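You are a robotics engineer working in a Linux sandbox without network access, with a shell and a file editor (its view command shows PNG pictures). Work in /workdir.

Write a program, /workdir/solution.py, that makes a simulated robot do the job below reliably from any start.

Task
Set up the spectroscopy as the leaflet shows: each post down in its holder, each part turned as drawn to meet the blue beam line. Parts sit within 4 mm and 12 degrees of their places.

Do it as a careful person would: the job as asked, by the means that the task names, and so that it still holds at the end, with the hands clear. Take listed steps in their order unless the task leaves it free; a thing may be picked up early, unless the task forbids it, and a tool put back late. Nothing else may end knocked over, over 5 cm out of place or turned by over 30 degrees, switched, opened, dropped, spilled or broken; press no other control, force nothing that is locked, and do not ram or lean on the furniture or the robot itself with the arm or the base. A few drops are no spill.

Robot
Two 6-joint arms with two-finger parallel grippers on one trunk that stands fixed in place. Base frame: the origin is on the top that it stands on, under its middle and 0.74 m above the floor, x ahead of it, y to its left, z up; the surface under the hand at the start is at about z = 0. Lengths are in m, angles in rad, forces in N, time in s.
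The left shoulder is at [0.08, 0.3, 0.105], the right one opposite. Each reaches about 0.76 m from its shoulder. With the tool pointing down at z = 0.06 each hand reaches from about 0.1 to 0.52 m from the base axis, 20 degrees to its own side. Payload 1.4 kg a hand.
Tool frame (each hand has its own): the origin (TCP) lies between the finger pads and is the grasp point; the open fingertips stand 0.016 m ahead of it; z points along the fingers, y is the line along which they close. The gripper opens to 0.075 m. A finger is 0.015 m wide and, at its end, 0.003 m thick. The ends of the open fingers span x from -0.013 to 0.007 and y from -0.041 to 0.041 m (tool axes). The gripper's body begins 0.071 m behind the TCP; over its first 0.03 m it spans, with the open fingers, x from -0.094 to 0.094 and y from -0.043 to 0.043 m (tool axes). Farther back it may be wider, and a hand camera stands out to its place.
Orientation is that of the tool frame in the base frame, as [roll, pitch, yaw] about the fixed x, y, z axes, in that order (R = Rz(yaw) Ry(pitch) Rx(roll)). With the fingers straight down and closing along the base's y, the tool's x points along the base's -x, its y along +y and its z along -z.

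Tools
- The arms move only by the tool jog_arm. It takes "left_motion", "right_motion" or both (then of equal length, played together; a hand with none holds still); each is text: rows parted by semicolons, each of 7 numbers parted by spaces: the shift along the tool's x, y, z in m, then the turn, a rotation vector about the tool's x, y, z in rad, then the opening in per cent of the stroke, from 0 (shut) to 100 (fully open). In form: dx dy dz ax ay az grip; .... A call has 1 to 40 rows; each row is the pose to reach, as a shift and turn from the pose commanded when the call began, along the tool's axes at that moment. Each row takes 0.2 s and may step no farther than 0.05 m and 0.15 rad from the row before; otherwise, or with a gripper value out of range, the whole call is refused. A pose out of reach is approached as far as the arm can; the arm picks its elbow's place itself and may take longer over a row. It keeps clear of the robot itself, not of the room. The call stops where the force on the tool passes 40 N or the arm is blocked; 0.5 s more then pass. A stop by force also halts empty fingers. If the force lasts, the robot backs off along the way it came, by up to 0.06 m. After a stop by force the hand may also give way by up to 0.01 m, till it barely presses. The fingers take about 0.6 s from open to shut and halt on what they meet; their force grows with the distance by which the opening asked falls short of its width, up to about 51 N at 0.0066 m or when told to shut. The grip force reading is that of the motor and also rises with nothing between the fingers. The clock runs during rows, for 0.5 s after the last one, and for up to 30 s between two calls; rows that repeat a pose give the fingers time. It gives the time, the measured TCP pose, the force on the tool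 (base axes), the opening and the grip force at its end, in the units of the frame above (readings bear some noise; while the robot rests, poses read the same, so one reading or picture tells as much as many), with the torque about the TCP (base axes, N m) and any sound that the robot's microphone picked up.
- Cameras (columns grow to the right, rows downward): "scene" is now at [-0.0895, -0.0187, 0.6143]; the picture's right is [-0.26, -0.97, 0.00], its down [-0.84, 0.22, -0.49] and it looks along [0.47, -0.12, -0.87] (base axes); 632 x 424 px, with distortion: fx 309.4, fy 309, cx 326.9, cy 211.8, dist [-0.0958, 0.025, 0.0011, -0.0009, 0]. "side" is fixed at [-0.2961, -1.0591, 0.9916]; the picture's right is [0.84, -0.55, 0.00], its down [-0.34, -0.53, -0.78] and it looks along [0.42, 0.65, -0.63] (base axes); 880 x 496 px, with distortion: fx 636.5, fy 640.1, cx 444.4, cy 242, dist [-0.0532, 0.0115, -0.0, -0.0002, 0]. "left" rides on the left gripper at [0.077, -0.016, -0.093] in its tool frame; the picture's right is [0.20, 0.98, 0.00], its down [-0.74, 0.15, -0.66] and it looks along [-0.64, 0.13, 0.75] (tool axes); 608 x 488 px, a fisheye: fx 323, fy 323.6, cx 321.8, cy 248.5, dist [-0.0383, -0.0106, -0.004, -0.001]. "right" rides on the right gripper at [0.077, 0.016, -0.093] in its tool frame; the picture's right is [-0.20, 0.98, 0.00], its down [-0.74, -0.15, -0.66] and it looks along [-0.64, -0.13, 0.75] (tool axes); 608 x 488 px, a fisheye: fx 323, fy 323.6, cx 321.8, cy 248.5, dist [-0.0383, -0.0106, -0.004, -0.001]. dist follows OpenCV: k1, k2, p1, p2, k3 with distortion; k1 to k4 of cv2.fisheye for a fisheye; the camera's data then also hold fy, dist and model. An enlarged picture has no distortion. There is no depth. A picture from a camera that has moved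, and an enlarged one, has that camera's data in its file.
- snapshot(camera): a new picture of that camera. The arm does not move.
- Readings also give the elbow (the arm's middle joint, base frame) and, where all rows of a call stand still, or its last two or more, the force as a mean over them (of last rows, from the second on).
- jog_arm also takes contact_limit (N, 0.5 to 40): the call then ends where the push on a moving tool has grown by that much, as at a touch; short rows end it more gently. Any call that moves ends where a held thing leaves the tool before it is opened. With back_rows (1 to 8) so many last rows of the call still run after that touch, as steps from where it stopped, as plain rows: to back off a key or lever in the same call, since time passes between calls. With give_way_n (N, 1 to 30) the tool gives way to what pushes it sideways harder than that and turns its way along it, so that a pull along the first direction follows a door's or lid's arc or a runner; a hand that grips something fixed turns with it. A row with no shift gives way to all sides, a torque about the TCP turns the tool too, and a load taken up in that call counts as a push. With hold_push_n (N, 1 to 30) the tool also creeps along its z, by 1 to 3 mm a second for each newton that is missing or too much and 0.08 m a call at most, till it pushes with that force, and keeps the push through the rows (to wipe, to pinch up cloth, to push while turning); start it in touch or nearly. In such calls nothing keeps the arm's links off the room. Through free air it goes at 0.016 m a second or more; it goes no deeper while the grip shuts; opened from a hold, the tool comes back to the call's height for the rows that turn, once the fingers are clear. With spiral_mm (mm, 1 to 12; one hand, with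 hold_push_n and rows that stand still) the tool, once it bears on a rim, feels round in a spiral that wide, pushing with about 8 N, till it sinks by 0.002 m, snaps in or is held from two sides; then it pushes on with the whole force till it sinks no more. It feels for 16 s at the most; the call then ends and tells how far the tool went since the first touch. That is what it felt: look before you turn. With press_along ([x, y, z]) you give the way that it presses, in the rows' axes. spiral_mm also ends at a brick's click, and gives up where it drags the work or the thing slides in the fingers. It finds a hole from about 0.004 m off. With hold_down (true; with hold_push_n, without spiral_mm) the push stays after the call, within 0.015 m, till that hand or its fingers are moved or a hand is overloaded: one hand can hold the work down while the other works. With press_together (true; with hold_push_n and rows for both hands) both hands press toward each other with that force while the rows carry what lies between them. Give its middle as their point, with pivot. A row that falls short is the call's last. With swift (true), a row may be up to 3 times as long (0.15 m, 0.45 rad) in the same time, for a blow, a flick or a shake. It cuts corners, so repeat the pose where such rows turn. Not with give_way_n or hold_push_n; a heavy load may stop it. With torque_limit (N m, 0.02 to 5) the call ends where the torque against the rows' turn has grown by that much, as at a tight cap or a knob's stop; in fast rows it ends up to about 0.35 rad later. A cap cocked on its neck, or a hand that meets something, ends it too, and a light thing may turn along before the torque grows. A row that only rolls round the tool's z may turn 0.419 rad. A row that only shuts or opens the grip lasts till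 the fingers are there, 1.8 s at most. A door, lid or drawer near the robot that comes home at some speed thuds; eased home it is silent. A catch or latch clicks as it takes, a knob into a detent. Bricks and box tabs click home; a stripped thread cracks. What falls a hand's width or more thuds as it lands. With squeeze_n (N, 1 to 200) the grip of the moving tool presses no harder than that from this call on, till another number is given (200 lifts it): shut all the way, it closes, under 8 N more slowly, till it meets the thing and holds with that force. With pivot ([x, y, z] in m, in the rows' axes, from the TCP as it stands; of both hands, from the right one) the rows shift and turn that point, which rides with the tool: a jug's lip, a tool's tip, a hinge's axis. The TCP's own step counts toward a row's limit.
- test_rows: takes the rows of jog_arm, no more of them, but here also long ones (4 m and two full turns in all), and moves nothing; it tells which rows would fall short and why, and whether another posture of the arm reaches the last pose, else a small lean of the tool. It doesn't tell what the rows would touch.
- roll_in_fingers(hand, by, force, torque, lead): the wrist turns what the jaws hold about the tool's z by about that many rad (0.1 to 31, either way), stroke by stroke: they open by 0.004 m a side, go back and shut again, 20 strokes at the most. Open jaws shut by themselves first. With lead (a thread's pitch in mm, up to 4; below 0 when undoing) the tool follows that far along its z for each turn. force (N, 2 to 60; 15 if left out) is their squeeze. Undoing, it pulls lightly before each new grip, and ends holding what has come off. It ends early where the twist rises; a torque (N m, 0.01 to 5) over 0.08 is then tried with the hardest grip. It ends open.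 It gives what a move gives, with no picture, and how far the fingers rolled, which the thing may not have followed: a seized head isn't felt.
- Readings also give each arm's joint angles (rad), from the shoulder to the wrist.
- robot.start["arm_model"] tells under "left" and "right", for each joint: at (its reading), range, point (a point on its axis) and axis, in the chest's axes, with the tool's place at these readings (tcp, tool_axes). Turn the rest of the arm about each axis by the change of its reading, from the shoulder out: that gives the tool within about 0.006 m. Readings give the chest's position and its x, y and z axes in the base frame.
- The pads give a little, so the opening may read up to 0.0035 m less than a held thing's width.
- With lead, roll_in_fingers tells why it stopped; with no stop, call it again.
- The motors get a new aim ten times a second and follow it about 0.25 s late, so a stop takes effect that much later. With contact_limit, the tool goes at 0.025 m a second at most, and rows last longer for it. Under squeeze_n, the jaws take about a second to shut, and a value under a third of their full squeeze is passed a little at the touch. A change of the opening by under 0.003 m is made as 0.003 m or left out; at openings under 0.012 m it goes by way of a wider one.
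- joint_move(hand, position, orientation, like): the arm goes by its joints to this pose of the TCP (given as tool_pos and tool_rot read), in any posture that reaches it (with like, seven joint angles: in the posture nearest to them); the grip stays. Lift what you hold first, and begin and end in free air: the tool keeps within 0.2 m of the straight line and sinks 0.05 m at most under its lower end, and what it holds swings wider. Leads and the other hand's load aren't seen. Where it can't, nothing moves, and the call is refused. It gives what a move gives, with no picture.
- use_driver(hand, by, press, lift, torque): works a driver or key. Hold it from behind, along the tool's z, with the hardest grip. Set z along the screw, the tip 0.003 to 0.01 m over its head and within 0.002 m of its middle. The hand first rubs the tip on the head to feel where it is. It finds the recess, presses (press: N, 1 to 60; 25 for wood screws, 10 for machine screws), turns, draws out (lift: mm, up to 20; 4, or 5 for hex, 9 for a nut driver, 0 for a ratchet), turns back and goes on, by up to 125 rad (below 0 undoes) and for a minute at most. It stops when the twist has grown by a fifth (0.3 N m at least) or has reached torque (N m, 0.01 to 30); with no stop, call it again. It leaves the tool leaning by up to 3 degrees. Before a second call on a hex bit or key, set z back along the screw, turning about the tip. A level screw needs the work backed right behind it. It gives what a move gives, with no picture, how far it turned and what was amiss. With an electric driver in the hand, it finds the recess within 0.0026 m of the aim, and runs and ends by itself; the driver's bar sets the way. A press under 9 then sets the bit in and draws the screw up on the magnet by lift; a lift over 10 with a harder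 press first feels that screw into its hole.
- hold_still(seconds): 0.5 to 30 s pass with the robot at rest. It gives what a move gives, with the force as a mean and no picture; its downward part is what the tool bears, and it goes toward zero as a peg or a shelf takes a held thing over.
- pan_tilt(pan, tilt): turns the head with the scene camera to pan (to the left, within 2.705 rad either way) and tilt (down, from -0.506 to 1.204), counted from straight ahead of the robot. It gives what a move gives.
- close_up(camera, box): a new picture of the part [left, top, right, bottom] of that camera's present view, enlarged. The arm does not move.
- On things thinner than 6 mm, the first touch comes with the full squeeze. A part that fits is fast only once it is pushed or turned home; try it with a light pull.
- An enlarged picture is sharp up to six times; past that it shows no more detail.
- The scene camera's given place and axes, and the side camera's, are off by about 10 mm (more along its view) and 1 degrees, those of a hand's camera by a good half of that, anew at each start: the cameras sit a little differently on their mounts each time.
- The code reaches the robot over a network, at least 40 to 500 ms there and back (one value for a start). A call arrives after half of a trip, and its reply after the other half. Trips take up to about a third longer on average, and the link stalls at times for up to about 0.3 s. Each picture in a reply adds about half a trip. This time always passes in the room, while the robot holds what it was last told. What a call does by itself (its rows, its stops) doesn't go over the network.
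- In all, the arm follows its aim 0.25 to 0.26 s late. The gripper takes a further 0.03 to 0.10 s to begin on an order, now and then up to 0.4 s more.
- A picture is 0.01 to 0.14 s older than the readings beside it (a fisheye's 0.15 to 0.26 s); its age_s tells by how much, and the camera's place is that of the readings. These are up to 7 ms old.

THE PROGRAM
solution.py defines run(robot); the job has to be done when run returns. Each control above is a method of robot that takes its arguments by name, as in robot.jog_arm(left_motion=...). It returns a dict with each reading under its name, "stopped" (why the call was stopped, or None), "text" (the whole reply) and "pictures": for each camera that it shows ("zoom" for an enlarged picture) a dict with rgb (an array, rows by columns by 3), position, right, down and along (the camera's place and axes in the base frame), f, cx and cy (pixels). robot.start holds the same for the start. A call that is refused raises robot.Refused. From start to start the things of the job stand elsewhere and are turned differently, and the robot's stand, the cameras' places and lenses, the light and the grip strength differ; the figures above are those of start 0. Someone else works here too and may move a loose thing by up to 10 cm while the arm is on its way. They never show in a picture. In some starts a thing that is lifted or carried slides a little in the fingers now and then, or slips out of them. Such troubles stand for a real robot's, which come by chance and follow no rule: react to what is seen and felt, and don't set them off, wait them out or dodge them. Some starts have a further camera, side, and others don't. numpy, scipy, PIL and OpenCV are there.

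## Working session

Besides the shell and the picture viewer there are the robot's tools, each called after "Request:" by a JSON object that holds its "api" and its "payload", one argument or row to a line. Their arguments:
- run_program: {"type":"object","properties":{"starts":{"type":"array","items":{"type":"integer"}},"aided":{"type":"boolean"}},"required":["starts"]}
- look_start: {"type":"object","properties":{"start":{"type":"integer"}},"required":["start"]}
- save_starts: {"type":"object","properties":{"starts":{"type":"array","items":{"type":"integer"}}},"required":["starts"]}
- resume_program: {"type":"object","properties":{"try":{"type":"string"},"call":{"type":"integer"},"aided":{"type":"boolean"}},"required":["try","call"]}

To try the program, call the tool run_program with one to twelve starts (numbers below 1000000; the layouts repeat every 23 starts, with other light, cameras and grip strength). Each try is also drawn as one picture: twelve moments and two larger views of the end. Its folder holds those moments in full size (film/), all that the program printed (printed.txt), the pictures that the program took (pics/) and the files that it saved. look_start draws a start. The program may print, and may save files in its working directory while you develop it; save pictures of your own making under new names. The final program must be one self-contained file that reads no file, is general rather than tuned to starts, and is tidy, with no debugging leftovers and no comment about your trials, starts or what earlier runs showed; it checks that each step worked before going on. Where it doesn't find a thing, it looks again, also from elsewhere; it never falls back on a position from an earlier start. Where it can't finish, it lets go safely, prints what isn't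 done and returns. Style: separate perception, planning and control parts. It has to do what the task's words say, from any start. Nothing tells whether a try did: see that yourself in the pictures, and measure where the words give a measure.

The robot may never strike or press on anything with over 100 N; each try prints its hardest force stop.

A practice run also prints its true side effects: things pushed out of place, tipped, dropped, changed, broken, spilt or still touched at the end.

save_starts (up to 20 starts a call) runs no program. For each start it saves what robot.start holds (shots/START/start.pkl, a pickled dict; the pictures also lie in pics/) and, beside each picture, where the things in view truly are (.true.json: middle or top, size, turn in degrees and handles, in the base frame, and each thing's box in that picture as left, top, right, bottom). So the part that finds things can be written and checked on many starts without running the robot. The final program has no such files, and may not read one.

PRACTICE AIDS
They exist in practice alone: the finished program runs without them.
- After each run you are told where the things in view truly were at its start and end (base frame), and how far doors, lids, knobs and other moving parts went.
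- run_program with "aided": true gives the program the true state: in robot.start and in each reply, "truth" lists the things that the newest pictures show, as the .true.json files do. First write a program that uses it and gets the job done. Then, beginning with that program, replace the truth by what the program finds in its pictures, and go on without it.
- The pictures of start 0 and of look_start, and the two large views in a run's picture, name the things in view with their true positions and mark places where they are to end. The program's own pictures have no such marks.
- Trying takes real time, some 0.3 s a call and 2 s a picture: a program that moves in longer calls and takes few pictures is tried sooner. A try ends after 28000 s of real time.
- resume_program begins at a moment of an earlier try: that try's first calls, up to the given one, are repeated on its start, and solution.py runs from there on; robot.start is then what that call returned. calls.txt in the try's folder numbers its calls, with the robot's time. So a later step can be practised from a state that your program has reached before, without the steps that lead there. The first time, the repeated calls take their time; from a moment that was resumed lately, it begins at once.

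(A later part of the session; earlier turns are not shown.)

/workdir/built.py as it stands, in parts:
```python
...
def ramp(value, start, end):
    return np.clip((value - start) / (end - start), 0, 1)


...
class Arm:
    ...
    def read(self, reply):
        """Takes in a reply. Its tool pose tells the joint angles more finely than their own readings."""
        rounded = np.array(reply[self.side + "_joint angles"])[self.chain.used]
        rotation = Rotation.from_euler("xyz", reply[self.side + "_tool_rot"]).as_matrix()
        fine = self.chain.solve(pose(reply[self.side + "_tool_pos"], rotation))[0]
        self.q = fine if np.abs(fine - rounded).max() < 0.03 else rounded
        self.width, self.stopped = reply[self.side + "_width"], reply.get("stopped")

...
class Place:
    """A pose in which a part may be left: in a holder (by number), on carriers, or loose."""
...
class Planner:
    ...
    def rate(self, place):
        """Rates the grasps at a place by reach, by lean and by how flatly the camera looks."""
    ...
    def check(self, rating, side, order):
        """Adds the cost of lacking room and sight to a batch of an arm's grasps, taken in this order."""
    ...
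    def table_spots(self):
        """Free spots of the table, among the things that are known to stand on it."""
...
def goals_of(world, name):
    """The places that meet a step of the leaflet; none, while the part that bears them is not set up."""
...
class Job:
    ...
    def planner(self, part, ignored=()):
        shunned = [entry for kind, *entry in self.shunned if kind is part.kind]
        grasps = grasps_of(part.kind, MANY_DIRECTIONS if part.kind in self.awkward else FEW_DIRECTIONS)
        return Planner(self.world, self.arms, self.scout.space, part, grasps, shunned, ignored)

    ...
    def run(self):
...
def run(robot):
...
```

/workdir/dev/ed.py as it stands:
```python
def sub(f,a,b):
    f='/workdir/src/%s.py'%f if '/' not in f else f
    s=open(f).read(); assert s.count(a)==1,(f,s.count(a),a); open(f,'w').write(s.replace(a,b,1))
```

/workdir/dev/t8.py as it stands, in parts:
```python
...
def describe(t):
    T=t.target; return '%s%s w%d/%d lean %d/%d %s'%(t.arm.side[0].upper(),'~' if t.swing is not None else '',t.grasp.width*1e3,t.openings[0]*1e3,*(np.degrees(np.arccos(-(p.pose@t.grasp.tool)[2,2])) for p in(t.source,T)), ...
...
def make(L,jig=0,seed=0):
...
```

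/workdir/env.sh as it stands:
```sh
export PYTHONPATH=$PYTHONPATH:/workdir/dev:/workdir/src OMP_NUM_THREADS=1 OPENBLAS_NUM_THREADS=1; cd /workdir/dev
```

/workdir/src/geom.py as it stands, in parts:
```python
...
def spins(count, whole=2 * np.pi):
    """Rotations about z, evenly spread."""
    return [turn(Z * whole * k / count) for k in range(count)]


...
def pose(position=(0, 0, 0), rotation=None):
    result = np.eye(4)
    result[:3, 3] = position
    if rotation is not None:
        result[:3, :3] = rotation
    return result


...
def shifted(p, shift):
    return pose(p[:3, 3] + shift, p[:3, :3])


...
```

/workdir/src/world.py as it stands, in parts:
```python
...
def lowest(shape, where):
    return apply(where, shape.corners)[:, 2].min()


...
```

View /workdir/pics/a.png

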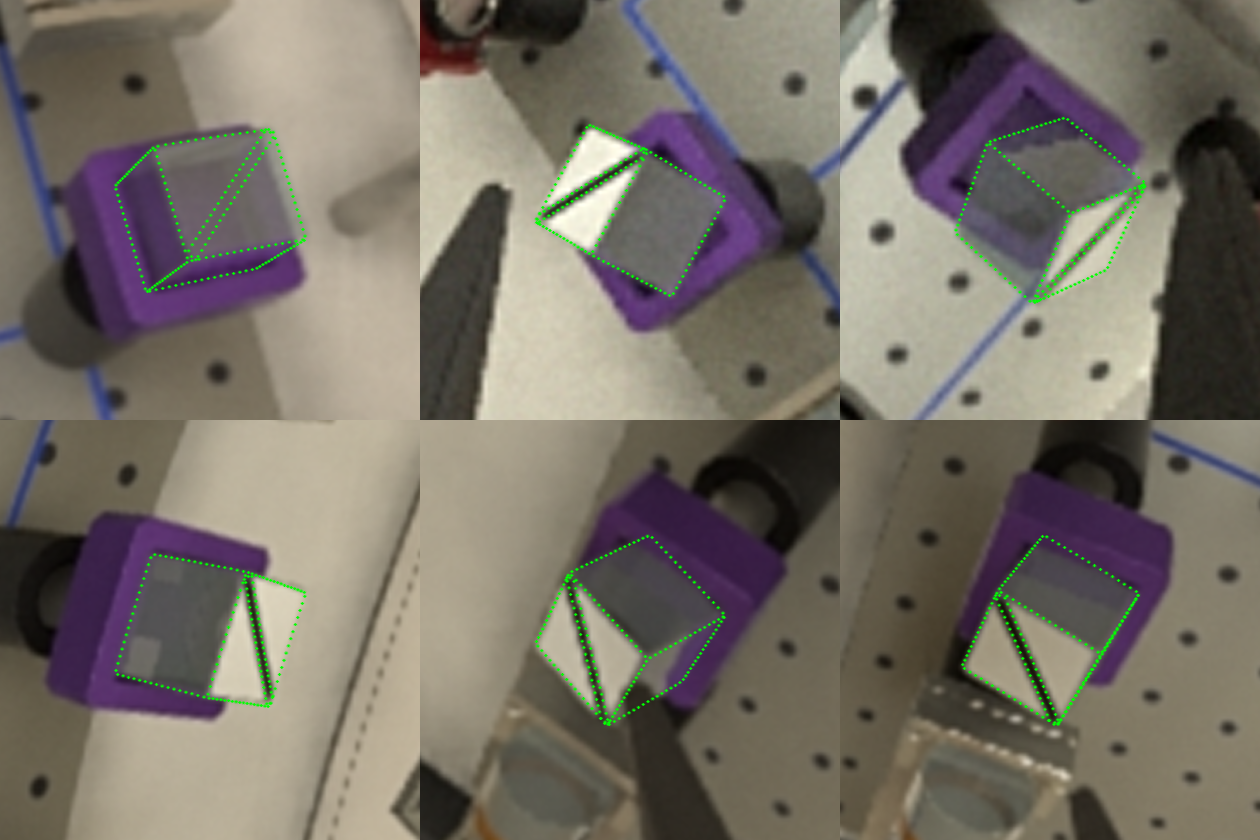

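```bash
cd /workdir; . ./env.sh; cat t8.py; grep -n -A14 "def work_free" ../src/arm.py; cat ../src/hands.py
```

```text
"""offline test of the job's planning on the surveyed worlds: python t8.py [layouts]; env JIG (mm of random shift), SEED, SHOW (cost), WHY"""
from rp import *
import job, scout as sc
from job import *
def nm(W,t): return t.kind.name if t.kind else 'plate' if t is W.plate else 'holder' if t in W.holders else 'stand' if t in W.stands else 'leaflet' if t in W.leaflet else 'foot'
def describe(t):
    T=t.target; return '%s%s w%d/%d lean %d/%d %s'%(t.arm.side[0].upper(),'~' if t.swing is not None else '',t.grasp.width*1e3,t.openings[0]*1e3,*(np.degrees(np.arccos(-(p.pose@t.grasp.tool)[2,2])) for p in(t.source,T)),'goal' if T.final else 'H%d'%T.holder if T.holder is not None else 'table')
def culprit(W,sp,q,opening):
    all_=sp.things; sp.things=[]; g=sp.gaps(q,opening).min(1); out=[(g[0],'bounds/table'),(g[1],'self')]
    for t in all_:
        sp.things=[t]; c=sp.gaps(q,opening)[0].min()
        if c<g[0]-1e-6: out.append((c,nm(W,t)))
    sp.things=all_; return ' '.join('%s %.0f'%(n,c*1e3) for c,n in sorted(out)[:3] if c<.012)
def why(J,p,place,top=3):
    rows=[]; W=J.world
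    for a in J.arms:
        sp=J.scout.space(a,[p],place.carriers)
        for g in grasps_of(p.kind,24)[::1+len(grasps_of(p.kind,24))//500]:
            T=place.pose@g.tool; q,m=a.model.solve(np.array([T,T@pose(-Z*BACK),shifted(T,Z*place.lift)]))
            if m.min()>-0.15 and T[2,2]<0.1:
                c=sp.clearance(q,g.width+.008); rows.append((min(c.min()/.003,1+(m.min()-.03)/.03),a,g,T,q,m,c,sp))
    for _,a,g,T,q,m,c,sp in sorted(rows,key=lambda r:-r[0])[:top]: print('      ',a.side,int(g.width*1e3),T[:3,2],'m',m,'c',(c*1e3).round(),culprit(W,sp,q,g.width+.008))
def make(L,jig=0,seed=0):
    arms,W=world_of(folder(L)); rng=np.random.default_rng(seed*100+L)
    M=pose((*rng.normal(size=2)*jig*MM,0),turn(Z*rng.normal()*jig*0.002))
    W.put_board(M@W.board)
    for t in W.stands+W.leaflet+W.parts: t.pose=M@t.pose
    for a in arms: a.permits=lambda *x,**k:True; a.model.calibrated=True
    S=Scout.__new__(Scout); S.arms,S.world,S.random=arms,W,np.random.default_rng(1); S.survey=S.review=S.look_again=lambda *a:None
    sc.Scout,keep=(lambda r:S),job.Scout; job.Scout=sc.Scout; J=Job(None); job.Scout=sc.Scout=keep
    return J
def play(L,jig=0,seed=0):
    J=make(L,jig,seed); W=J.world; out=[]; t0=time.process_time(); n=[0]; order=[]; show=float(os.environ.get('SHOW',99))
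    def carry_out(part,t):
        n[0]+=1; part.pose=t.target.pose; order.append(part.kind.name[:4]+('' if t.target.final else '~' if t.swing is not None else '*'))
        if t.cost>show: out.append('   %s %.1f %s'%(part.kind.name,t.cost,describe(t)))
    def hook(tag,*a):
        if tag=='plan' and (os.environ.get('PL') or 'room' in a[0]): out.append('   PLAN %s %.1f %s'%(a[0],a[1][0],', '.join(map(describe,a[1][2]))))
    HOOK[0]=hook
    J.hands.carry_out=carry_out; J.run()
    undone=[s for s in STEPS if not J.is_done(s)]
    print('L',L,'seed',seed,'transfers',n[0],'%.0fs'%(time.process_time()-t0),'UNDONE %s'%undone if undone else '',' '.join(order) if n[0]>12 or undone else ''); out and print('\n'.join(out))
    for s in undone if os.environ.get('WHY') else ():
        if goals_of(W,s):
            for p in W.parts:
                if p.kind is STEPS[s][0] and not any(part_of(W,o,1.5) is p for o in STEPS):
                    print('   ',s,p.centre*1e3,np.round(np.degrees(heading(p.pose))),p.pose[2,:3]); why(J,p,Place(p.pose,carriers=W.under(p)),3)
                    print('     goal'); why(J,p,goals_of(W,s)[0],1)
    sys.stdout.flush(); return J
if __name__=='__main__':
    for seed in map(int,os.environ.get('SEED','0').split()):
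        for L in [int(a) for a in sys.argv[1:]] or range(23):
            if folder(L): play(L,float(os.environ.get('JIG',0)),seed)
192:    def work_free(self, ways_out):
193-        """Where no row leads on, as from a joint that was pushed past its range, leaves by the joints. Tells if it did."""
194-        if any(self.permits(np.linspace(self.aim, q, 8)) for q in ways_out):
195-            return False
196-        tool, like = self.chain.forward(ways_out[0]), np.zeros(7)
197-        like[self.chain.used], angles = ways_out[0], Rotation.from_matrix(tool[:3, :3]).as_euler("xyz")
198-        try:
199-            self.read(self.robot.joint_move(hand=self.side, position=tool[:3, 3].tolist(), orientation=angles.tolist(),
200-                                            like=like.tolist()))
201-        except self.robot.Refused:
202-            return False
203-        self.aim, self.lead = self.q if self.stopped else ways_out[0], np.zeros(6)
204-        trace('worked free', self.aim, self.q)
205-        return True
206-
from scout import *
#--
# ======================================================================
# Control: picking up and putting down
# ======================================================================

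def scatter(spread_x, spread_y, count):
    """Shifts to try, the likeliest first, on a honeycomb so close that one of them finds the way in."""
    shifts = np.array([(x + y % 2 / 2, 0.8 * y, 0) for x in range(-6, 7) for y in range(-4, 5)]) * 1.8 * MM
    return shifts[np.argsort(np.hypot(shifts[:, 0] / spread_x, shifts[:, 1] / spread_y), kind="stable")[:count]]


# For each seat: how deep it is, the height under which a part is surely in, and the shifts to try from its rim.
# Their x runs along the camera's line of sight, or along the cradle.
POST_SEAT = HOLDER_TOP - HOLDER_FLOOR, 25.5 * MM, scatter(1.5, 1, 23)
SEATS = {"cube": (5 * MM, 2.4 * MM, scatter(3.5, 1, 25)),
         "cell": (10 * MM, 4 * MM, np.outer([0, 3, -3, 0, 6, -6], X) * MM),
         "jacket": (11 * MM, 4.5 * MM, np.outer([0, 1, -1, 0, 2, -2, 1, -1, 3, -3, 4, -4], X) * MM)}


class Hands:
    def __init__(self, scout):
        self.scout, self.world, self.source = scout, scout.world, None

    def lookout(self, arm, part, grasp):
        """Joint angles near a grasp, with room to spare, from which the hand sees the part."""
        space, tool = self.scout.space(arm), part.pose @ grasp.tool
        backed, margins = arm.model.solve(np.array([tool @ pose(-Z * back) for back in (BACK, 0.06, 0.08)]))
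        usable = (margins >= min(margins[0], 0.05)) & (np.abs(backed - backed[0]).max(1) < 0.6)
        options = np.array([lift(q, height) for q in backed[usable] for height in (0, 0.02, 0.04)
                            for lift in (space.hoisted, space.raised)])
        points = apply(part.pose, part.shape.hull_points)
        merits = [arm.share_in_sight(q, points) - 0.2 * np.abs(q - backed[0]).max() for q in options]
        return options[np.argmax(ramp(space.clearance(options, arm.opening), -0.02, 0.025) * 3 + merits)]

    def spread(self, arm, opening):
        """Sets the empty fingers to an opening, somewhere where they touch nothing as they move."""
        space, widths = self.scout.space(arm), np.linspace(arm.width, opening, 5)
        if abs(arm.width - opening) > 2 * MM:
            options = np.array([arm.q] + [space.hoisted(arm.q, height) for height in (0.03, 0.06, 0.1)])
            free = np.flatnonzero(np.min([space.clearance(options, width) for width in widths], axis=0) > 8 * MM)
            if 0 not in free:
                self.scout.go(arm, options[free[0]] if len(free) else PARK)
            arm.grip(opening)

    def approach(self, arm, target):
        """Takes the fingers to just behind a pose; the last stretch, where there is little room, straight on."""
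        space, tools = self.scout.space(arm), np.array([target @ pose(-Z * (BACK + k * 13 * MM)) for k in range(4)])
        q, margins = arm.solve(tools)
        room, own, _ = space.gaps(q, arm.opening)
        usable = np.logical_and.accumulate((margins >= min(margins[0], 0.03)) & (own >= min(own[0], 4 * MM))
                                           & (room >= min(room[0], TIGHT)) & (np.abs(q - q[0]).max(1) < 0.6))
        first = np.argmax(np.minimum(room[usable], 7 * MM))
        arm.travel(space.route(q[first], self.scout.random), 0.5, touching=True)
        tolerance = np.clip(room[0] / 2, 1.2 * MM, 3 * MM)
        return all(arm.reach(tools[number], PAD, tolerance, 0.25) for number in sorted({first, 0}, reverse=True))

    def pick(self, arm, part, grasp, place, opening):
        """Closes the fingers on a part, steering by the hand's camera."""
        scout, planned, name = self.scout, part.pose, part.kind.name
        self.spread(arm, opening)
        scout.go(arm, self.lookout(arm, part, grasp))
        for shift, back in ((5 * MM, BACK), (1.5 * MM, 0.0)):
            scout.inspect(arm, part, shift)
            part.pose = nearest_twin(part, planned)
            target = part.pose @ grasp.tool
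            distance, angle = gap(target, planned @ grasp.tool)
            if distance > 15 * MM or angle > 0.2:
                raise Changed(f"the {name} lies differently than planned for")
            q, margins = arm.solve(np.array([target @ pose(-Z * way) for way in np.linspace(0, BACK, 4)]))
            if margins.min() < 0 or scout.space(arm, [part], place.carriers).gaps(q, opening)[0].min() < 0.5 * MM:
                raise Trouble(f"there is no room for the fingers at the {name}")
            if not arm.permits(q[::-1]):
                raise Barred(f"the arm would come too near the robot at the {name}")
            if not (self.approach(arm, target) if back else arm.reach(target, PAD, 1.2 * MM, 0.25)):
                arm.back_off(BACK / 2)
                raise Barred(f"the hand was held up on its way to the {name}")
        hold = inverse(arm.tool) @ part.pose
        arm.grip(0.0, squeeze_n=part.kind.squeeze)
        trace('closed', arm, part, grasp, target)
        if abs(arm.width - grasp.width) > (5.5 if part.kind.has_post else 2.5) * MM:
            self.let_go(arm, opening)
            part.information = belief(part.pose, 4 * MM, 0.1)[1]
            raise Trouble(f"the fingers did not close on the {name} as they should")
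        arm.take(part, grasp, squared(hold, grasp))
        self.source = place

    def lift(self, arm, place, opening):
        """Draws the held part straight up out of its place, and checks that it came along. If not, it goes back."""
        part = arm.held
        in_bore, level = part.kind.has_post and part.pose[2, 2] > 0.95, lowest(part.shape, part.pose)
        arm.straight(shifted(arm.tool, Z * place.lift), 0.2 if in_bore else 0.3, trembling=in_bore)
        try:
            self.check_in_hand(arm, self.scout.look(arm, place.pose[:3, 3]))
        except Slid:
            rise = lowest(part.shape, part.pose) - level
            if rise < place.lift - 10 * MM:
                self.press_home(arm, Place(shifted(part.pose, -Z * rise)), opening)
            raise

    def check_in_hand(self, arm, view):
        """Measures how the part sits in the fingers, in which it may have slid."""
        arm.check_hold()
        part, tool = arm.held, arm.tool
        blockers, expected = self.world.things(but=[part]) + arm.fingers(), tool @ arm.first_hold
        closing, on_pad = tool[:3, 1], apply(tool, PAD)

        def axes_with(direction):
            aside = unit(np.cross(closing, direction))
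            return np.c_[aside, closing, np.cross(aside, closing)]

        steady = belief(expected, np.array([1.2, 0.5, 1.9]) * MM, 0.014, axes_with(on_pad - view.pose[:3, 3]))
        where = fit_pose(view, part.shape, tool @ arm.hold, [steady], blockers, 3 * MM)[0]
        score, falling = likeness(view, part.shape, where, blockers)[0], axes_with(-Z)
        trace('steady', score)
        sliding = belief(expected, np.array([3, 1, 8]) * MM, (0.03, 0.3, 0.03), falling)
        starts = [shifted(turned_about(expected, on_pad, turn(closing * angle)), falling[:, 2] * drop * MM)
                  for angle in (-0.5, -0.25, 0, 0.25, 0.5) for drop in (0, 6, 12)]
        if slid := rival_fit(view, part.shape, where, starts, sliding, blockers):
            rival_score = likeness(view, part.shape, slid[0], blockers)[0]
            sunk = pose_error(where, slid[0], part.shape.middle)[2] > 2 * MM
            if rival_score > score + (0.04 if sunk else 0.1):
                where, score, arm.first_hold = slid[0], rival_score, inverse(tool) @ slid[0]
        trace('inhand', arm, view, where, bool(slid) and where is slid[0], score)
        if score > 0.15:
            arm.hold = inverse(tool) @ where
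        part.pose = tool @ arm.hold

    def watch(self, arm, place, learning=False):
        """Looks at the held part and at where it goes."""
        view = self.scout.look(arm, place.pose[:3, 3], learning)
        self.check_in_hand(arm, view)
        if place.final or place.holder is not None:
            self.scout.check_board(arm, view)
        if place.carriers and place.final:
            carrier, height = place.carriers[0], place.pose[2, 3]
            on_carrier = inverse(carrier.pose) @ place.pose
            upright = Thing(carrier.shape, pose(carrier.pose[:3, 3], turn(Z * heading(carrier.pose))), carrier.kind)
            upright.pose[:, 3] = in_holder(self.world, holder_of(self.world, carrier), 0)[:, 3]
            upright.information = belief(upright.pose, (MM, MM, 0.5 * MM), (0.012, 0.012, 0.15))[1]
            score, _, again = refit(view, upright, self.world.things(but=[carrier]) + arm.fingers(), 0.5 * MM)
            trace('update', view, carrier, again, score, _)
            if score > SEEN:
                carrier.pose = again.pose
                place.pose = carrier.pose @ on_carrier
                place.pose[2, 3] = height

    def put(self, arm, place, opening):
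        """Takes the held part to a place and lowers it into it, feeling for the way in where it stands on a rim."""
        part, in_seat = arm.held, place.holder is not None or place.final
        depth, inside, shifts = SEATS.get(part.kind.name, POST_SEAT) if in_seat else (0.0, np.inf, np.zeros((1, 3)))

        def tool_at(height, shift=0.0):
            return shifted(place.pose, Z * height + shift) @ inverse(arm.hold)

        q, margins = arm.model.solve(np.array([tool_at(place.lift), tool_at(0)]))
        if margins.min() < 0:
            raise Changed(f"the place is out of reach with the {part.kind.name} as it is held")
        self.scout.go(arm, q[0], place.carriers)
        self.watch(arm, place, learning=True)
        sight = part.centre - (arm.tool @ arm.model.camera)[:3, 3]
        axes = turn(Z * (np.arctan2(sight[1], sight[0]) if shifts[:, 1].any() else heading(place.pose)))
        above, touches, hindered = depth + (3 * MM if in_seat else 7 * MM), [], 0
        for shift in shifts @ axes.T:
            arm.reach(tool_at(above, shift), arm.hold[:3, 3], 5 * MM)
            self.watch(arm, place)
            if arrived := arm.reach(tool_at(above, shift), arm.hold[:3, 3], 0.6 * MM):
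                leaning = place.holder is not None and arm.tool[2, 2] > -0.85
                if not leaning or self.lower(arm, place, inside + MM, shift) < inside + 1.8 * MM:
                    self.lower(arm, place, inside - 5.5 * MM if in_seat else -2.5 * MM, shift)
            *aside, height = (arm.tool @ arm.hold - place.pose)[:3, 3] - shift
            hindered += not arrived
            if in_seat and (np.hypot(*aside) > 8 * MM or hindered > 2):
                arm.straight(shifted(arm.tool, Z * (place.lift - height)))
                raise Barred(f"the hand was held up with the {part.kind.name}")
            if arrived and place.holder is not None:
                height = self.work_in(arm, place, shift)
            touches.append((height, arm.tool[2, 3]))
            dropped = not part.kind.has_post and np.all(touches[-1] < np.median(touches, axis=0) - 3 * MM)
            if height < inside or dropped:
                return self.press_home(arm, place, opening, shift)
            if height > depth + 14 * MM:
                break
            above = max(depth, height - MM) + 3 * MM
        arm.straight(tool_at(place.lift))
        raise BoardInDoubt(f"the {part.kind.name} did not go in")

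    def lower(self, arm, place, height, shift=0.0):
        """Aims the held part at a height over a place. Gives the height that it gets to."""
        arm.straight(shifted(place.pose, Z * height + shift) @ inverse(arm.hold), 0.15, touching=True, trembling=True)
        arm.check_hold()
        error = pose_error(arm.tool @ arm.hold, place.pose, np.zeros(3))
        trace('down', arm, height, error)
        return error[2]

    def work_in(self, arm, place, shift):
        """Bears straight down on a post at the mouth of its holder while it sinks. Gives the height that it gets to.

        Merely to aim lower would push it aside, the more so the more the hand leans."""
        (depth, inside, _), last = POST_SEAT, np.inf
        offset = (arm.tool @ arm.hold - place.pose)[:3, 3]
        for _ in range(4):
            sinking = inside - MM < offset[2] < min(depth + 6 * MM, last - 0.5 * MM)
            if not sinking or np.linalg.norm((offset - shift)[:2]) > 5 * MM:
                break
            arm.bear_down(shifted(place.pose, offset) @ inverse(arm.hold), arm.hold[:3, 3], 3.5, 17 * MM)
            arm.check_hold()
            last, offset = offset[2], (arm.tool @ arm.hold - place.pose)[:3, 3]
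            trace('bear', (offset * 1e3).round(1))
        return offset[2]

    def press_home(self, arm, place, opening, shift=0.0):
        """Lowers the held part till it bears on its place, and lets go."""
        part = arm.held
        for height in np.array([-2.5, -5.5, -8.5]) * MM:
            reached = self.lower(arm, place, height, shift)
            if height + 1.5 * MM < reached < (np.inf if place.holder is None else 2 * MM):
                break
        seated = place.holder is not None or place.final
        part.pose = place.pose
        part.information = (seated_information(part) if seated else
                            belief(part.pose, (3 * MM, 3 * MM, 0.5 * MM), 0.05)[1])
        arm.follow([arm.q], touching=True, calm=False)
        self.let_go(arm, opening)

    def swing(self, arm, place, angle, opening):
        """Turns the held part where it stands in its holder."""
        axis = place.pose[:3, 3]
        angle += wrap(heading(place.pose) - heading(arm.tool @ arm.hold) - angle)
        turns = np.linspace(0, angle, int(abs(angle) / 0.15) + 2)[1:]
        if not arm.along([turned_about(arm.tool, axis, turn(Z * a)) for a in turns], 0.6, touching=True):
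            arm.check_hold()
            short = heading(arm.tool @ arm.hold) - heading(place.pose)
            place = Place(turned_about(place.pose, axis, turn(Z * short)), holder=place.holder)
        self.press_home(arm, place, opening)

    def let_go(self, arm, opening):
        arm.release()
        arm.grip(opening)
        arm.back_off(BACK)

    def carry_out(self, part, transfer):
        """Makes one transfer and looks at what came of it."""
        arm, riders = transfer.arm, self.world.riders(part)
        opening = min(transfer.openings[1], transfer.grasp.width + 12 * MM)
        if arm.held is None:
            self.pick(arm, part, transfer.grasp, transfer.source, transfer.openings[0])
            if transfer.swing is None:
                self.lift(arm, transfer.source, transfer.openings[0])
        if transfer.swing is None:
            self.put(arm, transfer.target, opening)
        else:
            before = part.pose
            self.swing(arm, transfer.target, transfer.swing, opening)
            for rider in riders:
                rider.pose = part.pose @ inverse(before) @ rider.pose
        self.scout.inspect(arm, part, 1.5 * MM)
        if transfer.target.final and misfit(part, transfer.target.pose) > 0.9:
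            self.scout.find_near(part)


def squared(hold, grasp):
    """A part's pose in the tool frame, once the closing fingers have centred and aligned it."""
    pad = apply(hold @ grasp.tool, PAD)
    hold = turned_about(hold, pad, turn_between((hold @ grasp.tool)[:3, 1], Y))
    return shifted(hold, -Y * pad[1])
```

```bash
cd /workdir; . ./env.sh; cat ed.py; python - <<'E'
from ed import sub
sub('plan',"""            cost += 2 * ramp(lean, 0.7, 1.3) * (place.holder is not None)
""","""            cost += 2 * ramp(lean, 0.7, 1.3) * (place.holder is not None)
            cost += 10 * ramp(lean, 0.7, 1.1) * (place.final and place.holder is None and bool(place.carriers))
""")
sub('arm','''"""Where no row leads on, as from a joint that was pushed past its range, leaves by the joints. Tells if it did."""''','''"""Leaves by the joints where no row leads on, as when a joint was pushed past its range. Tells if it did."""''')
sub('plan',"""        poses = [pose(spot - rotation @ shape.middle * (1, 1, 0) + Z * (height - lowest(shape, pose(rotation=rotation))),
                      rotation)
                 for spot in self.table_spots() for rotation in (spin @ rest for rest in rests for spin in spins(8))]
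        places = [Place(where, 1.5 + kind.has_post * (10.0 if where[2, 2] > 0.9 else 4.5 * standing)) for where in poses]
""","""        ways = [pose(Z * height - rotation @ shape.middle * (1, 1, 0) - Z * lowest(shape, pose(rotation=rotation)),
                     rotation) for rotation in (spin @ rest for rest in rests for spin in spins(8))]
        places = [Place(shifted(way, spot), 1.5 + kind.has_post * (10.0 if way[2, 2] > 0.9 else 4.5 * standing))
                  for spot in self.table_spots() for way in ways]
""")
E
grep -n -A3 "^def shifted" ../src/geom.py; (SHOW=9 timeout 560 python t8.py 0 1 2 3 4 5 6 7 8 9 10 11 > /tmp/a.txt 2>&1 &  SHOW=9 timeout 560 python t8.py 12 13 14 15 16 17 18 19 20 21 22 > /tmp/b.txt 2>&1; wait); cat /tmp/a.txt /tmp/b.txt
```

```text
def sub(f,a,b):
    f='/workdir/src/%s.py'%f if '/' not in f else f
    s=open(f).read(); assert s.count(a)==1,(f,s.count(a),a); open(f,'w').write(s.replace(a,b,1))
118:def shifted(p, shift):
119-    return pose(p[:3, 3] + shift, p[:3, :3])
120-
121-
L 0 seed 0 transfers 15 9s  mirr crad cube mirr* mirr mirr* mirr dete* dete cube cell iris wave coll jack
   mirror 9.2 R w50/66 lean 14/75 H4
   iris 13.5 R w12/20 lean 44/45 goal
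L 1 seed 0 transfers 17 12s  mirr* mirr crad cube mirr* mirr dete cube* cube cell mirr* mirr* mirr iris wave coll jack
L 2 seed 0 transfers 15 5s  mirr crad cube mirr* mirr dete cube cell mirr* mirr* mirr iris wave coll jack
L 3 seed 0 transfers 17 7s  mirr* mirr crad cube mirr* mirr* mirr dete cube cell mirr* mirr* mirr iris wave coll jack
L 4 seed 0 transfers 17 4s  mirr crad cube mirr* mirr mirr* mirr dete* dete cube cell* cell iris wave coll jack* jack
L 5 seed 0 transfers 17 7s  mirr* mirr crad cube mirr* mirr* mirr mirr* mirr* mirr dete cube cell iris wave coll jack
L 6 seed 0 transfers 19 12s  cube* mirr* mirr crad cube* cube mirr* mirr* mirr mirr* mirr* mirr dete cube cell iris wave coll jack
L 7 seed 0 transfers 16 36s UNDONE ['cube'] mirr* mirr crad* crad cube mirr* mirr* mirr mirr dete cell iris wave coll jack* jack
   cradle 12.9 L w15/31 lean 43/45 H1
L 8 seed 0 transfers 14 4s  mirr crad cube mirr* mirr mirr* mirr dete cube cell iris wave coll jack
L 9 seed 0 transfers 18 8s  cube* mirr* mirr crad* crad cube mirr* mirr mirr* mirr* mirr dete cube cell iris wave coll jack
   mirror 9.4 R w50/66 lean 15/75 H3
L 10 seed 0 transfers 19 11s  mirr* mirr crad cube mirr* mirr* mirr mirr* mirr* mirr dete cube* cube cell iris wave coll* coll jack
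L 11 seed 0 transfers 15 5s  mirr crad cube mirr* mirr mirr* mirr dete cube cell iris wave coll* coll jack
L 12 seed 0 transfers 20 12s  mirr* cube* mirr* mirr crad cube mirr* mirr* mirr mirr* mirr* mirr dete* dete cell cube iris wave coll jack
   cube 20.1 R w20/36 lean 30/60 goal
L 13 seed 0 transfers 17 7s  mirr* mirr crad cube mirr* mirr mirr* mirr* mirr dete* dete cube cell iris wave coll jack
   cube table 9.7 R w32/48 lean 45/45 goal
   mirror 9.5 R w50/66 lean 14/75 H3
L 14 seed 0 transfers 18 13s  mirr* mirr* mirr crad cube mirr* mirr* mirr dete cube cell mirr* mirr iris wave coll* coll jack
L 15 seed 0 transfers 22 35s  mirr* mirr* mirr crad cube mirr* mirr* mirr* mirr mirr* mirr* mirr dete* dete cube* cube cell* cell iris wave coll jack
L 16 seed 0 transfers 18 6s  mirr* mirr crad cube mirr* mirr mirr* mirr dete* dete cube cell iris* iris wave coll jack* jack
   waveplate 14.4 L w12/20 lean 29/30 goal
L 17 seed 0 transfers 20 11s  mirr* mirr* mirr crad cube mirr* mirr dete cube cell mirr* mirr* mirr iris wave* wave coll* coll~ coll jack
   jacket 9.6 R w35/51 lean 44/45 goal
L 18 seed 0 transfers 19 8s  mirr crad* crad cube mirr* mirr* mirr dete* dete cube cell mirr* mirr* mirr iris wave coll jack* jack
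L 19 seed 0 transfers 16 5s  mirr crad cube mirr* mirr dete cube cell mirr* mirr* mirr iris wave coll jack* jack
   jacket 9.6 R w53/61 lean 29/30 table
L 20 seed 0 transfers 18 5s  mirr* mirr crad mirr* mirr cube* cube mirr* mirr dete cube cell iris* iris wave coll* coll jack
   cube table 14.1 L w32/48 lean 59/60 H7
L 21 seed 0 transfers 16 7s  mirr crad cube mirr* mirr* mirr dete cube cell mirr* mirr* mirr iris wave coll jack
L 22 seed 0 transfers 17 7s  mirr* mirr* mirr crad cube mirr dete* dete cube cell mirr* mirr* mirr iris wave coll jack
```

```bash
cd /workdir; . ./env.sh; (PL=1 SHOW=5 WHY=1 timeout 560 python t8.py 7 12 > /tmp/a.txt 2>&1 &  PYTHONPATH=/workdir/src_bak16:/workdir/dev PL=1 SHOW=5 timeout 560 python t8.py 7 12 > /tmp/b.txt 2>&1; wait); grep -E "^L|cube |^   +(left|right|goal)" /tmp/a.txt | grep -v table | cut -c1-200; echo ------; grep -E "^L|cube " /tmp/b.txt | grep -v "cube table"| cut -c1-200; head -8 rp.py
```

```text
L 7 seed 0 transfers 16 40s UNDONE ['cube'] mirr* mirr crad* crad cube mirr* mirr* mirr mirr dete cell iris wave coll jack* jack
   PLAN cube inf 
   PLAN cube inf 
   PLAN cube inf 
   PLAN cube inf 
   PLAN cube inf 
   PLAN cube inf 
   PLAN cube inf 
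   PLAN cube inf 
   PLAN cube inf 
   PLAN cube inf 
   PLAN cube inf 
   PLAN cube inf 
   PLAN cube inf 
   PLAN cube inf 
   PLAN cube inf 
   PLAN cube inf 
   PLAN cube inf 
   PLAN cube inf 
   PLAN cube inf 
   PLAN cube inf 
   PLAN cube inf 
   PLAN cube inf 
    cube [713.96 603.24   9.91] 113.0 [0.25 0.51 0.82]
     goal
       left 20 [ 0.5  -0.   -0.87] m [0.53 0.49 0.53] c [19. 25. 25.] 
L 12 seed 0 transfers 20 9s  mirr* cube* mirr* mirr crad cube mirr* mirr* mirr mirr* mirr* mirr dete* dete cell cube iris wave coll jack
   PLAN cube 23.1 R w20/36 lean 30/60 goal
   PLAN cube 23.1 R w20/36 lean 30/60 goal
   cube 20.1 R w20/36 lean 30/60 goal
------
"""replay of saved surveys"""
from load import *
from goals import *
import time,os,json
from truth import truth
OLD=[0.0]
def unpack(p):
    v=View.__new__(View); v.__dict__.update(p); v.rgb=cv2.imdecode(p['rgb'],1); v.open,v.openings=np.full(v.rgb.shape[:2],255,np.uint8),0; v.pose=shifted(v.pose,-Z*OLD[0]); return v
```

```bash
cd /workdir; . ./env.sh; tail -5 /tmp/b.txt; cat > t24.py <<'E'
from t8 import *
L=int(sys.argv[1])
J=make(L); W=J.world
def carry_out(part,t):
    if part.kind.name=='cube':
        print('cube at',(part.centre*1e3).round(),part.pose[:3,2].round(2),describe(t),t.cost)
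        if t.target.final:
            P=J.planner(part)
            for g in goals_of(W,'cube'):
                r=P.rate(g)
                for side in (0,1):
                    for _ in range(12): P.check(r,side,np.argsort(r.costs[1,side],kind='stable'))
                    for n in np.argsort(r.costs[1,side])[:4]:
                        T=g.pose@P.tools[n]; print('  ',side,round(r.costs[1,side,n],1),T[:3,2].round(2),T[:3,1].round(2))
    part.pose=t.target.pose
J.hands.carry_out=carry_out; J.run()
E
python t24.py 12
```

```text
  File "/workdir/dev/rp.py", line 2, in <module>
    from load import *
  File "/workdir/dev/load.py", line 2, in <module>
    import cv2,numpy as np
ModuleNotFoundError: No module named 'cv2'
cube at [ 367. -129.   32.] [-0.02 -1.    0.05] R w20/36 lean 12/15 table 2.459828236058479
cube at [ 200. -390.   10.] [-0.71 -0.71  0.  ] R w20/36 lean 30/60 goal 20.06732682707608Traceback (most recent call last):
  File "/workdir/dev/t24.py", line 16, in <module>
    J.hands.carry_out=carry_out; J.run()
                                 ~~~~~^^
  File "/workdir/src/job.py", line 161, in run
    self.do_stage(names)
    ~~~~~~~~~~~~~^^^^^^^
  File "/workdir/src/job.py", line 146, in do_stage
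    self.do_step(name, limit)
    ~~~~~~~~~~~~^^^^^^^^^^^^^
  File "/workdir/src/job.py", line 133, in do_step
    self.attempt(part, transfers[0])
    ~~~~~~~~~~~~^^^^^^^^^^^^^^^^^^^^
  File "/workdir/src/job.py", line 96, in attempt
    self.hands.carry_out(part, transfer)
    ~~~~~~~~~~~~~~~~~~~~^^^^^^^^^^^^^^^^
  File "/workdir/dev/t24.py", line 12, in carry_out
    for _ in range(12): P.check(r,side,np.argsort(r.costs[1,side],kind='stable'))
                        ~~~~~~~^^^^^^^^^^^^^^^^^^^^^^^^^^^^^^^^^^^^^^^^^^^^^^^^^^
  File "/workdir/src/plan.py", line 169, in check
    least += 4 * ramp(space.room(moved_balls(tools, sight)), 0, -10 * MM)
                      ~~~~~~~~~~^^^^^^^^^^^^^^^^^^^^^^^^^^^
  File "/workdir/src/space.py", line 40, in room
    squares, low, high = (centres ** 2).sum(1), centres.min(0) - radii.max(), centres.max(0) + radii.max()
                                                ~~~~~~~~~~~^^^
    return umr_minimum(a, axis, None, out, keepdims, initial, where)
ValueError: zero-size array to reduction operation minimum which has no identity
```

```bash
cd /workdir; diff -ru src_bak16/plan.py src/plan.py; . ./env.sh; sed -i 's/for _ in range(12): P.check(r,side,np.argsort(r.costs\[1,side\],kind=.stable.))/while (~r.checked[side]\&np.isfinite(r.costs[0,side])).any(): P.check(r,side,np.argsort(r.costs[1,side],kind="stable"))/' t24.py; timeout 300 python t24.py 12; python build.py
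```

```text
--- src_bak16/plan.py	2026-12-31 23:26:46.055798125 +0000
+++ src/plan.py	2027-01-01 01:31:51.055507160 +0000
@@ -132,6 +132,7 @@
             lean = np.arccos(-tools[:, 2, 2].clip(-1, 1))
             cost = (lean / 0.9) ** 2 + self.own_costs[numbers] / 2
             cost += 2 * ramp(lean, 0.7, 1.3) * (place.holder is not None)
+            cost += 10 * ramp(lean, 0.7, 1.1) * (place.final and place.holder is None and bool(place.carriers))
             cost += 1.2 * ramp(tools[:, 2, :3] @ unit(arm.model.camera[:3, 3] - PAD), 0.65, 0.25)
             for tool, surcharge in ((tool, surcharge) for other, tool, surcharge in self.shunned if other is arm):
                 apart = np.linalg.norm((tools - tool)[:, :3] / (0.6, 0.6, 0.6, 0.03), axis=(1, 2))
@@ -280,10 +281,10 @@
     def laid_out(self, rests, height=0.0):
         """Free places on the table for each of these ways to lie, turned every way."""
         shape, kind, standing = self.part.shape, self.part.kind, self.part.pose[2, 2] > 0.9
-        poses = [pose(spot - rotation @ shape.middle * (1, 1, 0) + Z * (height - lowest(shape, pose(rotation=rotation))),
-                      rotation)
-                 for spot in self.table_spots() for rotation in (spin @ rest for rest in rests for spin in spins(8))]
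-        places = [Place(where, 1.5 + kind.has_post * (10.0 if where[2, 2] > 0.9 else 4.5 * standing)) for where in poses]
+        ways = [pose(Z * height - rotation @ shape.middle * (1, 1, 0) - Z * lowest(shape, pose(rotation=rotation)),
+                     rotation) for rotation in (spin @ rest for rest in rests for spin in spins(8))]
+        places = [Place(shifted(way, spot), 1.5 + kind.has_post * (10.0 if way[2, 2] > 0.9 else 4.5 * standing))
+                  for spot in self.table_spots() for way in ways]
         return [place for place in places if self.is_free(place, 10 * MM) and PLATE.distances(
             apply(inverse(self.world.board) @ place.pose, shape.hull_points) * (1, 1, 0) + Z * 0.015).min() > 5 * MM]
 
cube at [ 367. -129.   32.] [-0.02 -1.    0.05] R w20/36 lean 12/15 table 2.459828236058479
cube at [ 200. -390.   10.] [-0.71 -0.71  0.  ] R w20/36 lean 30/60 goal 20.06732682707608
   0 2.2 [-0.01 -0.5  -0.87] [ 1.   -0.02  0.  ]
   0 2.8 [-0.01 -0.5  -0.87] [ 1.   -0.02  0.  ]
   0 3.3 [-0.01 -0.5  -0.87] [ 1.   -0.02  0.  ]
   0 3.4 [-0.01 -0.5  -0.87] [ 1.   -0.02  0.  ]
   1 1.3 [ 0.26 -0.   -0.97] [0.02 1.   0.  ]
   1 1.3 [ 0.    0.26 -0.97] [-1.    0.02  0.  ]
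   1 1.7 [ 0.    0.26 -0.97] [ 1.   -0.02  0.  ]
   1 2.0 [ 0.01  0.5  -0.87] [-1.    0.02  0.  ]
   0 2.2 [-0.01 -0.5  -0.87] [ 1.   -0.02  0.  ]
   0 2.8 [-0.01 -0.5  -0.87] [ 1.   -0.02  0.  ]
   0 3.3 [-0.01 -0.5  -0.87] [ 1.   -0.02  0.  ]
   0 3.4 [-0.01 -0.5  -0.87] [ 1.   -0.02  0.  ]
   1 1.3 [ 0.26 -0.   -0.97] [0.02 1.   0.  ]
   1 1.3 [ 0.    0.26 -0.97] [-1.    0.02  0.  ]
   1 1.7 [ 0.    0.26 -0.97] [ 1.   -0.02  0.  ]
   1 2.0 [ 0.01  0.5  -0.87] [-1.    0.02  0.  ]
3096 lines
unused local open_maps _version
```

```bash
cd /workdir; cp -r src src_bak17; cp built.py solution.py; cp built.py built_044.py; python -c "import ast;ast.parse(open('/workdir/solution.py').read())"; grep -n -i -E "trace|HOOK|open\(|pickle|truth|debug|start [0-9]|trial" solution.py; awk 'length>120' solution.py | wc -l; sed -n 1,40p solution.py; grep -n "print(" solution.py
```

```text
0
"""Sets up the spectroscopy of the leaflet on the breadboard.

Perception fits models of the board and of the parts to the pictures of the head and the hands. Planning chains
grasps and free paths that take each part to its place. Control carries these out, steering by the hand's camera
and by touch, and looks at the outcome of each step before the next one begins.
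"""
from functools import cached_property, lru_cache

import cv2
import numpy as np
from scipy.optimize import least_squares
from scipy.spatial import ConvexHull, cKDTree
from scipy.spatial.transform import Rotation


# ======================================================================
# What can go wrong
# ======================================================================

class Trouble(Exception):
    """A step did not go as planned. Trying it the same way again counts as costlier by so much."""

    cost = 2.0


class Barred(Trouble):
    """The arm can't get to a pose."""

    cost = 8.0


class Changed(Trouble):
    """Things are not as they were when the step was planned."""

    cost = 0.3


class Slid(Changed):
    """A part has slid far in the fingers. How it hangs now may or may not have been made out."""

3011:            print(trouble)
3065:                    print(trouble)
3093:            print(f"Could not go on: {error}")
3095:    print("Not done: " + ", ".join(undone) if undone else "All parts are set up.")
```

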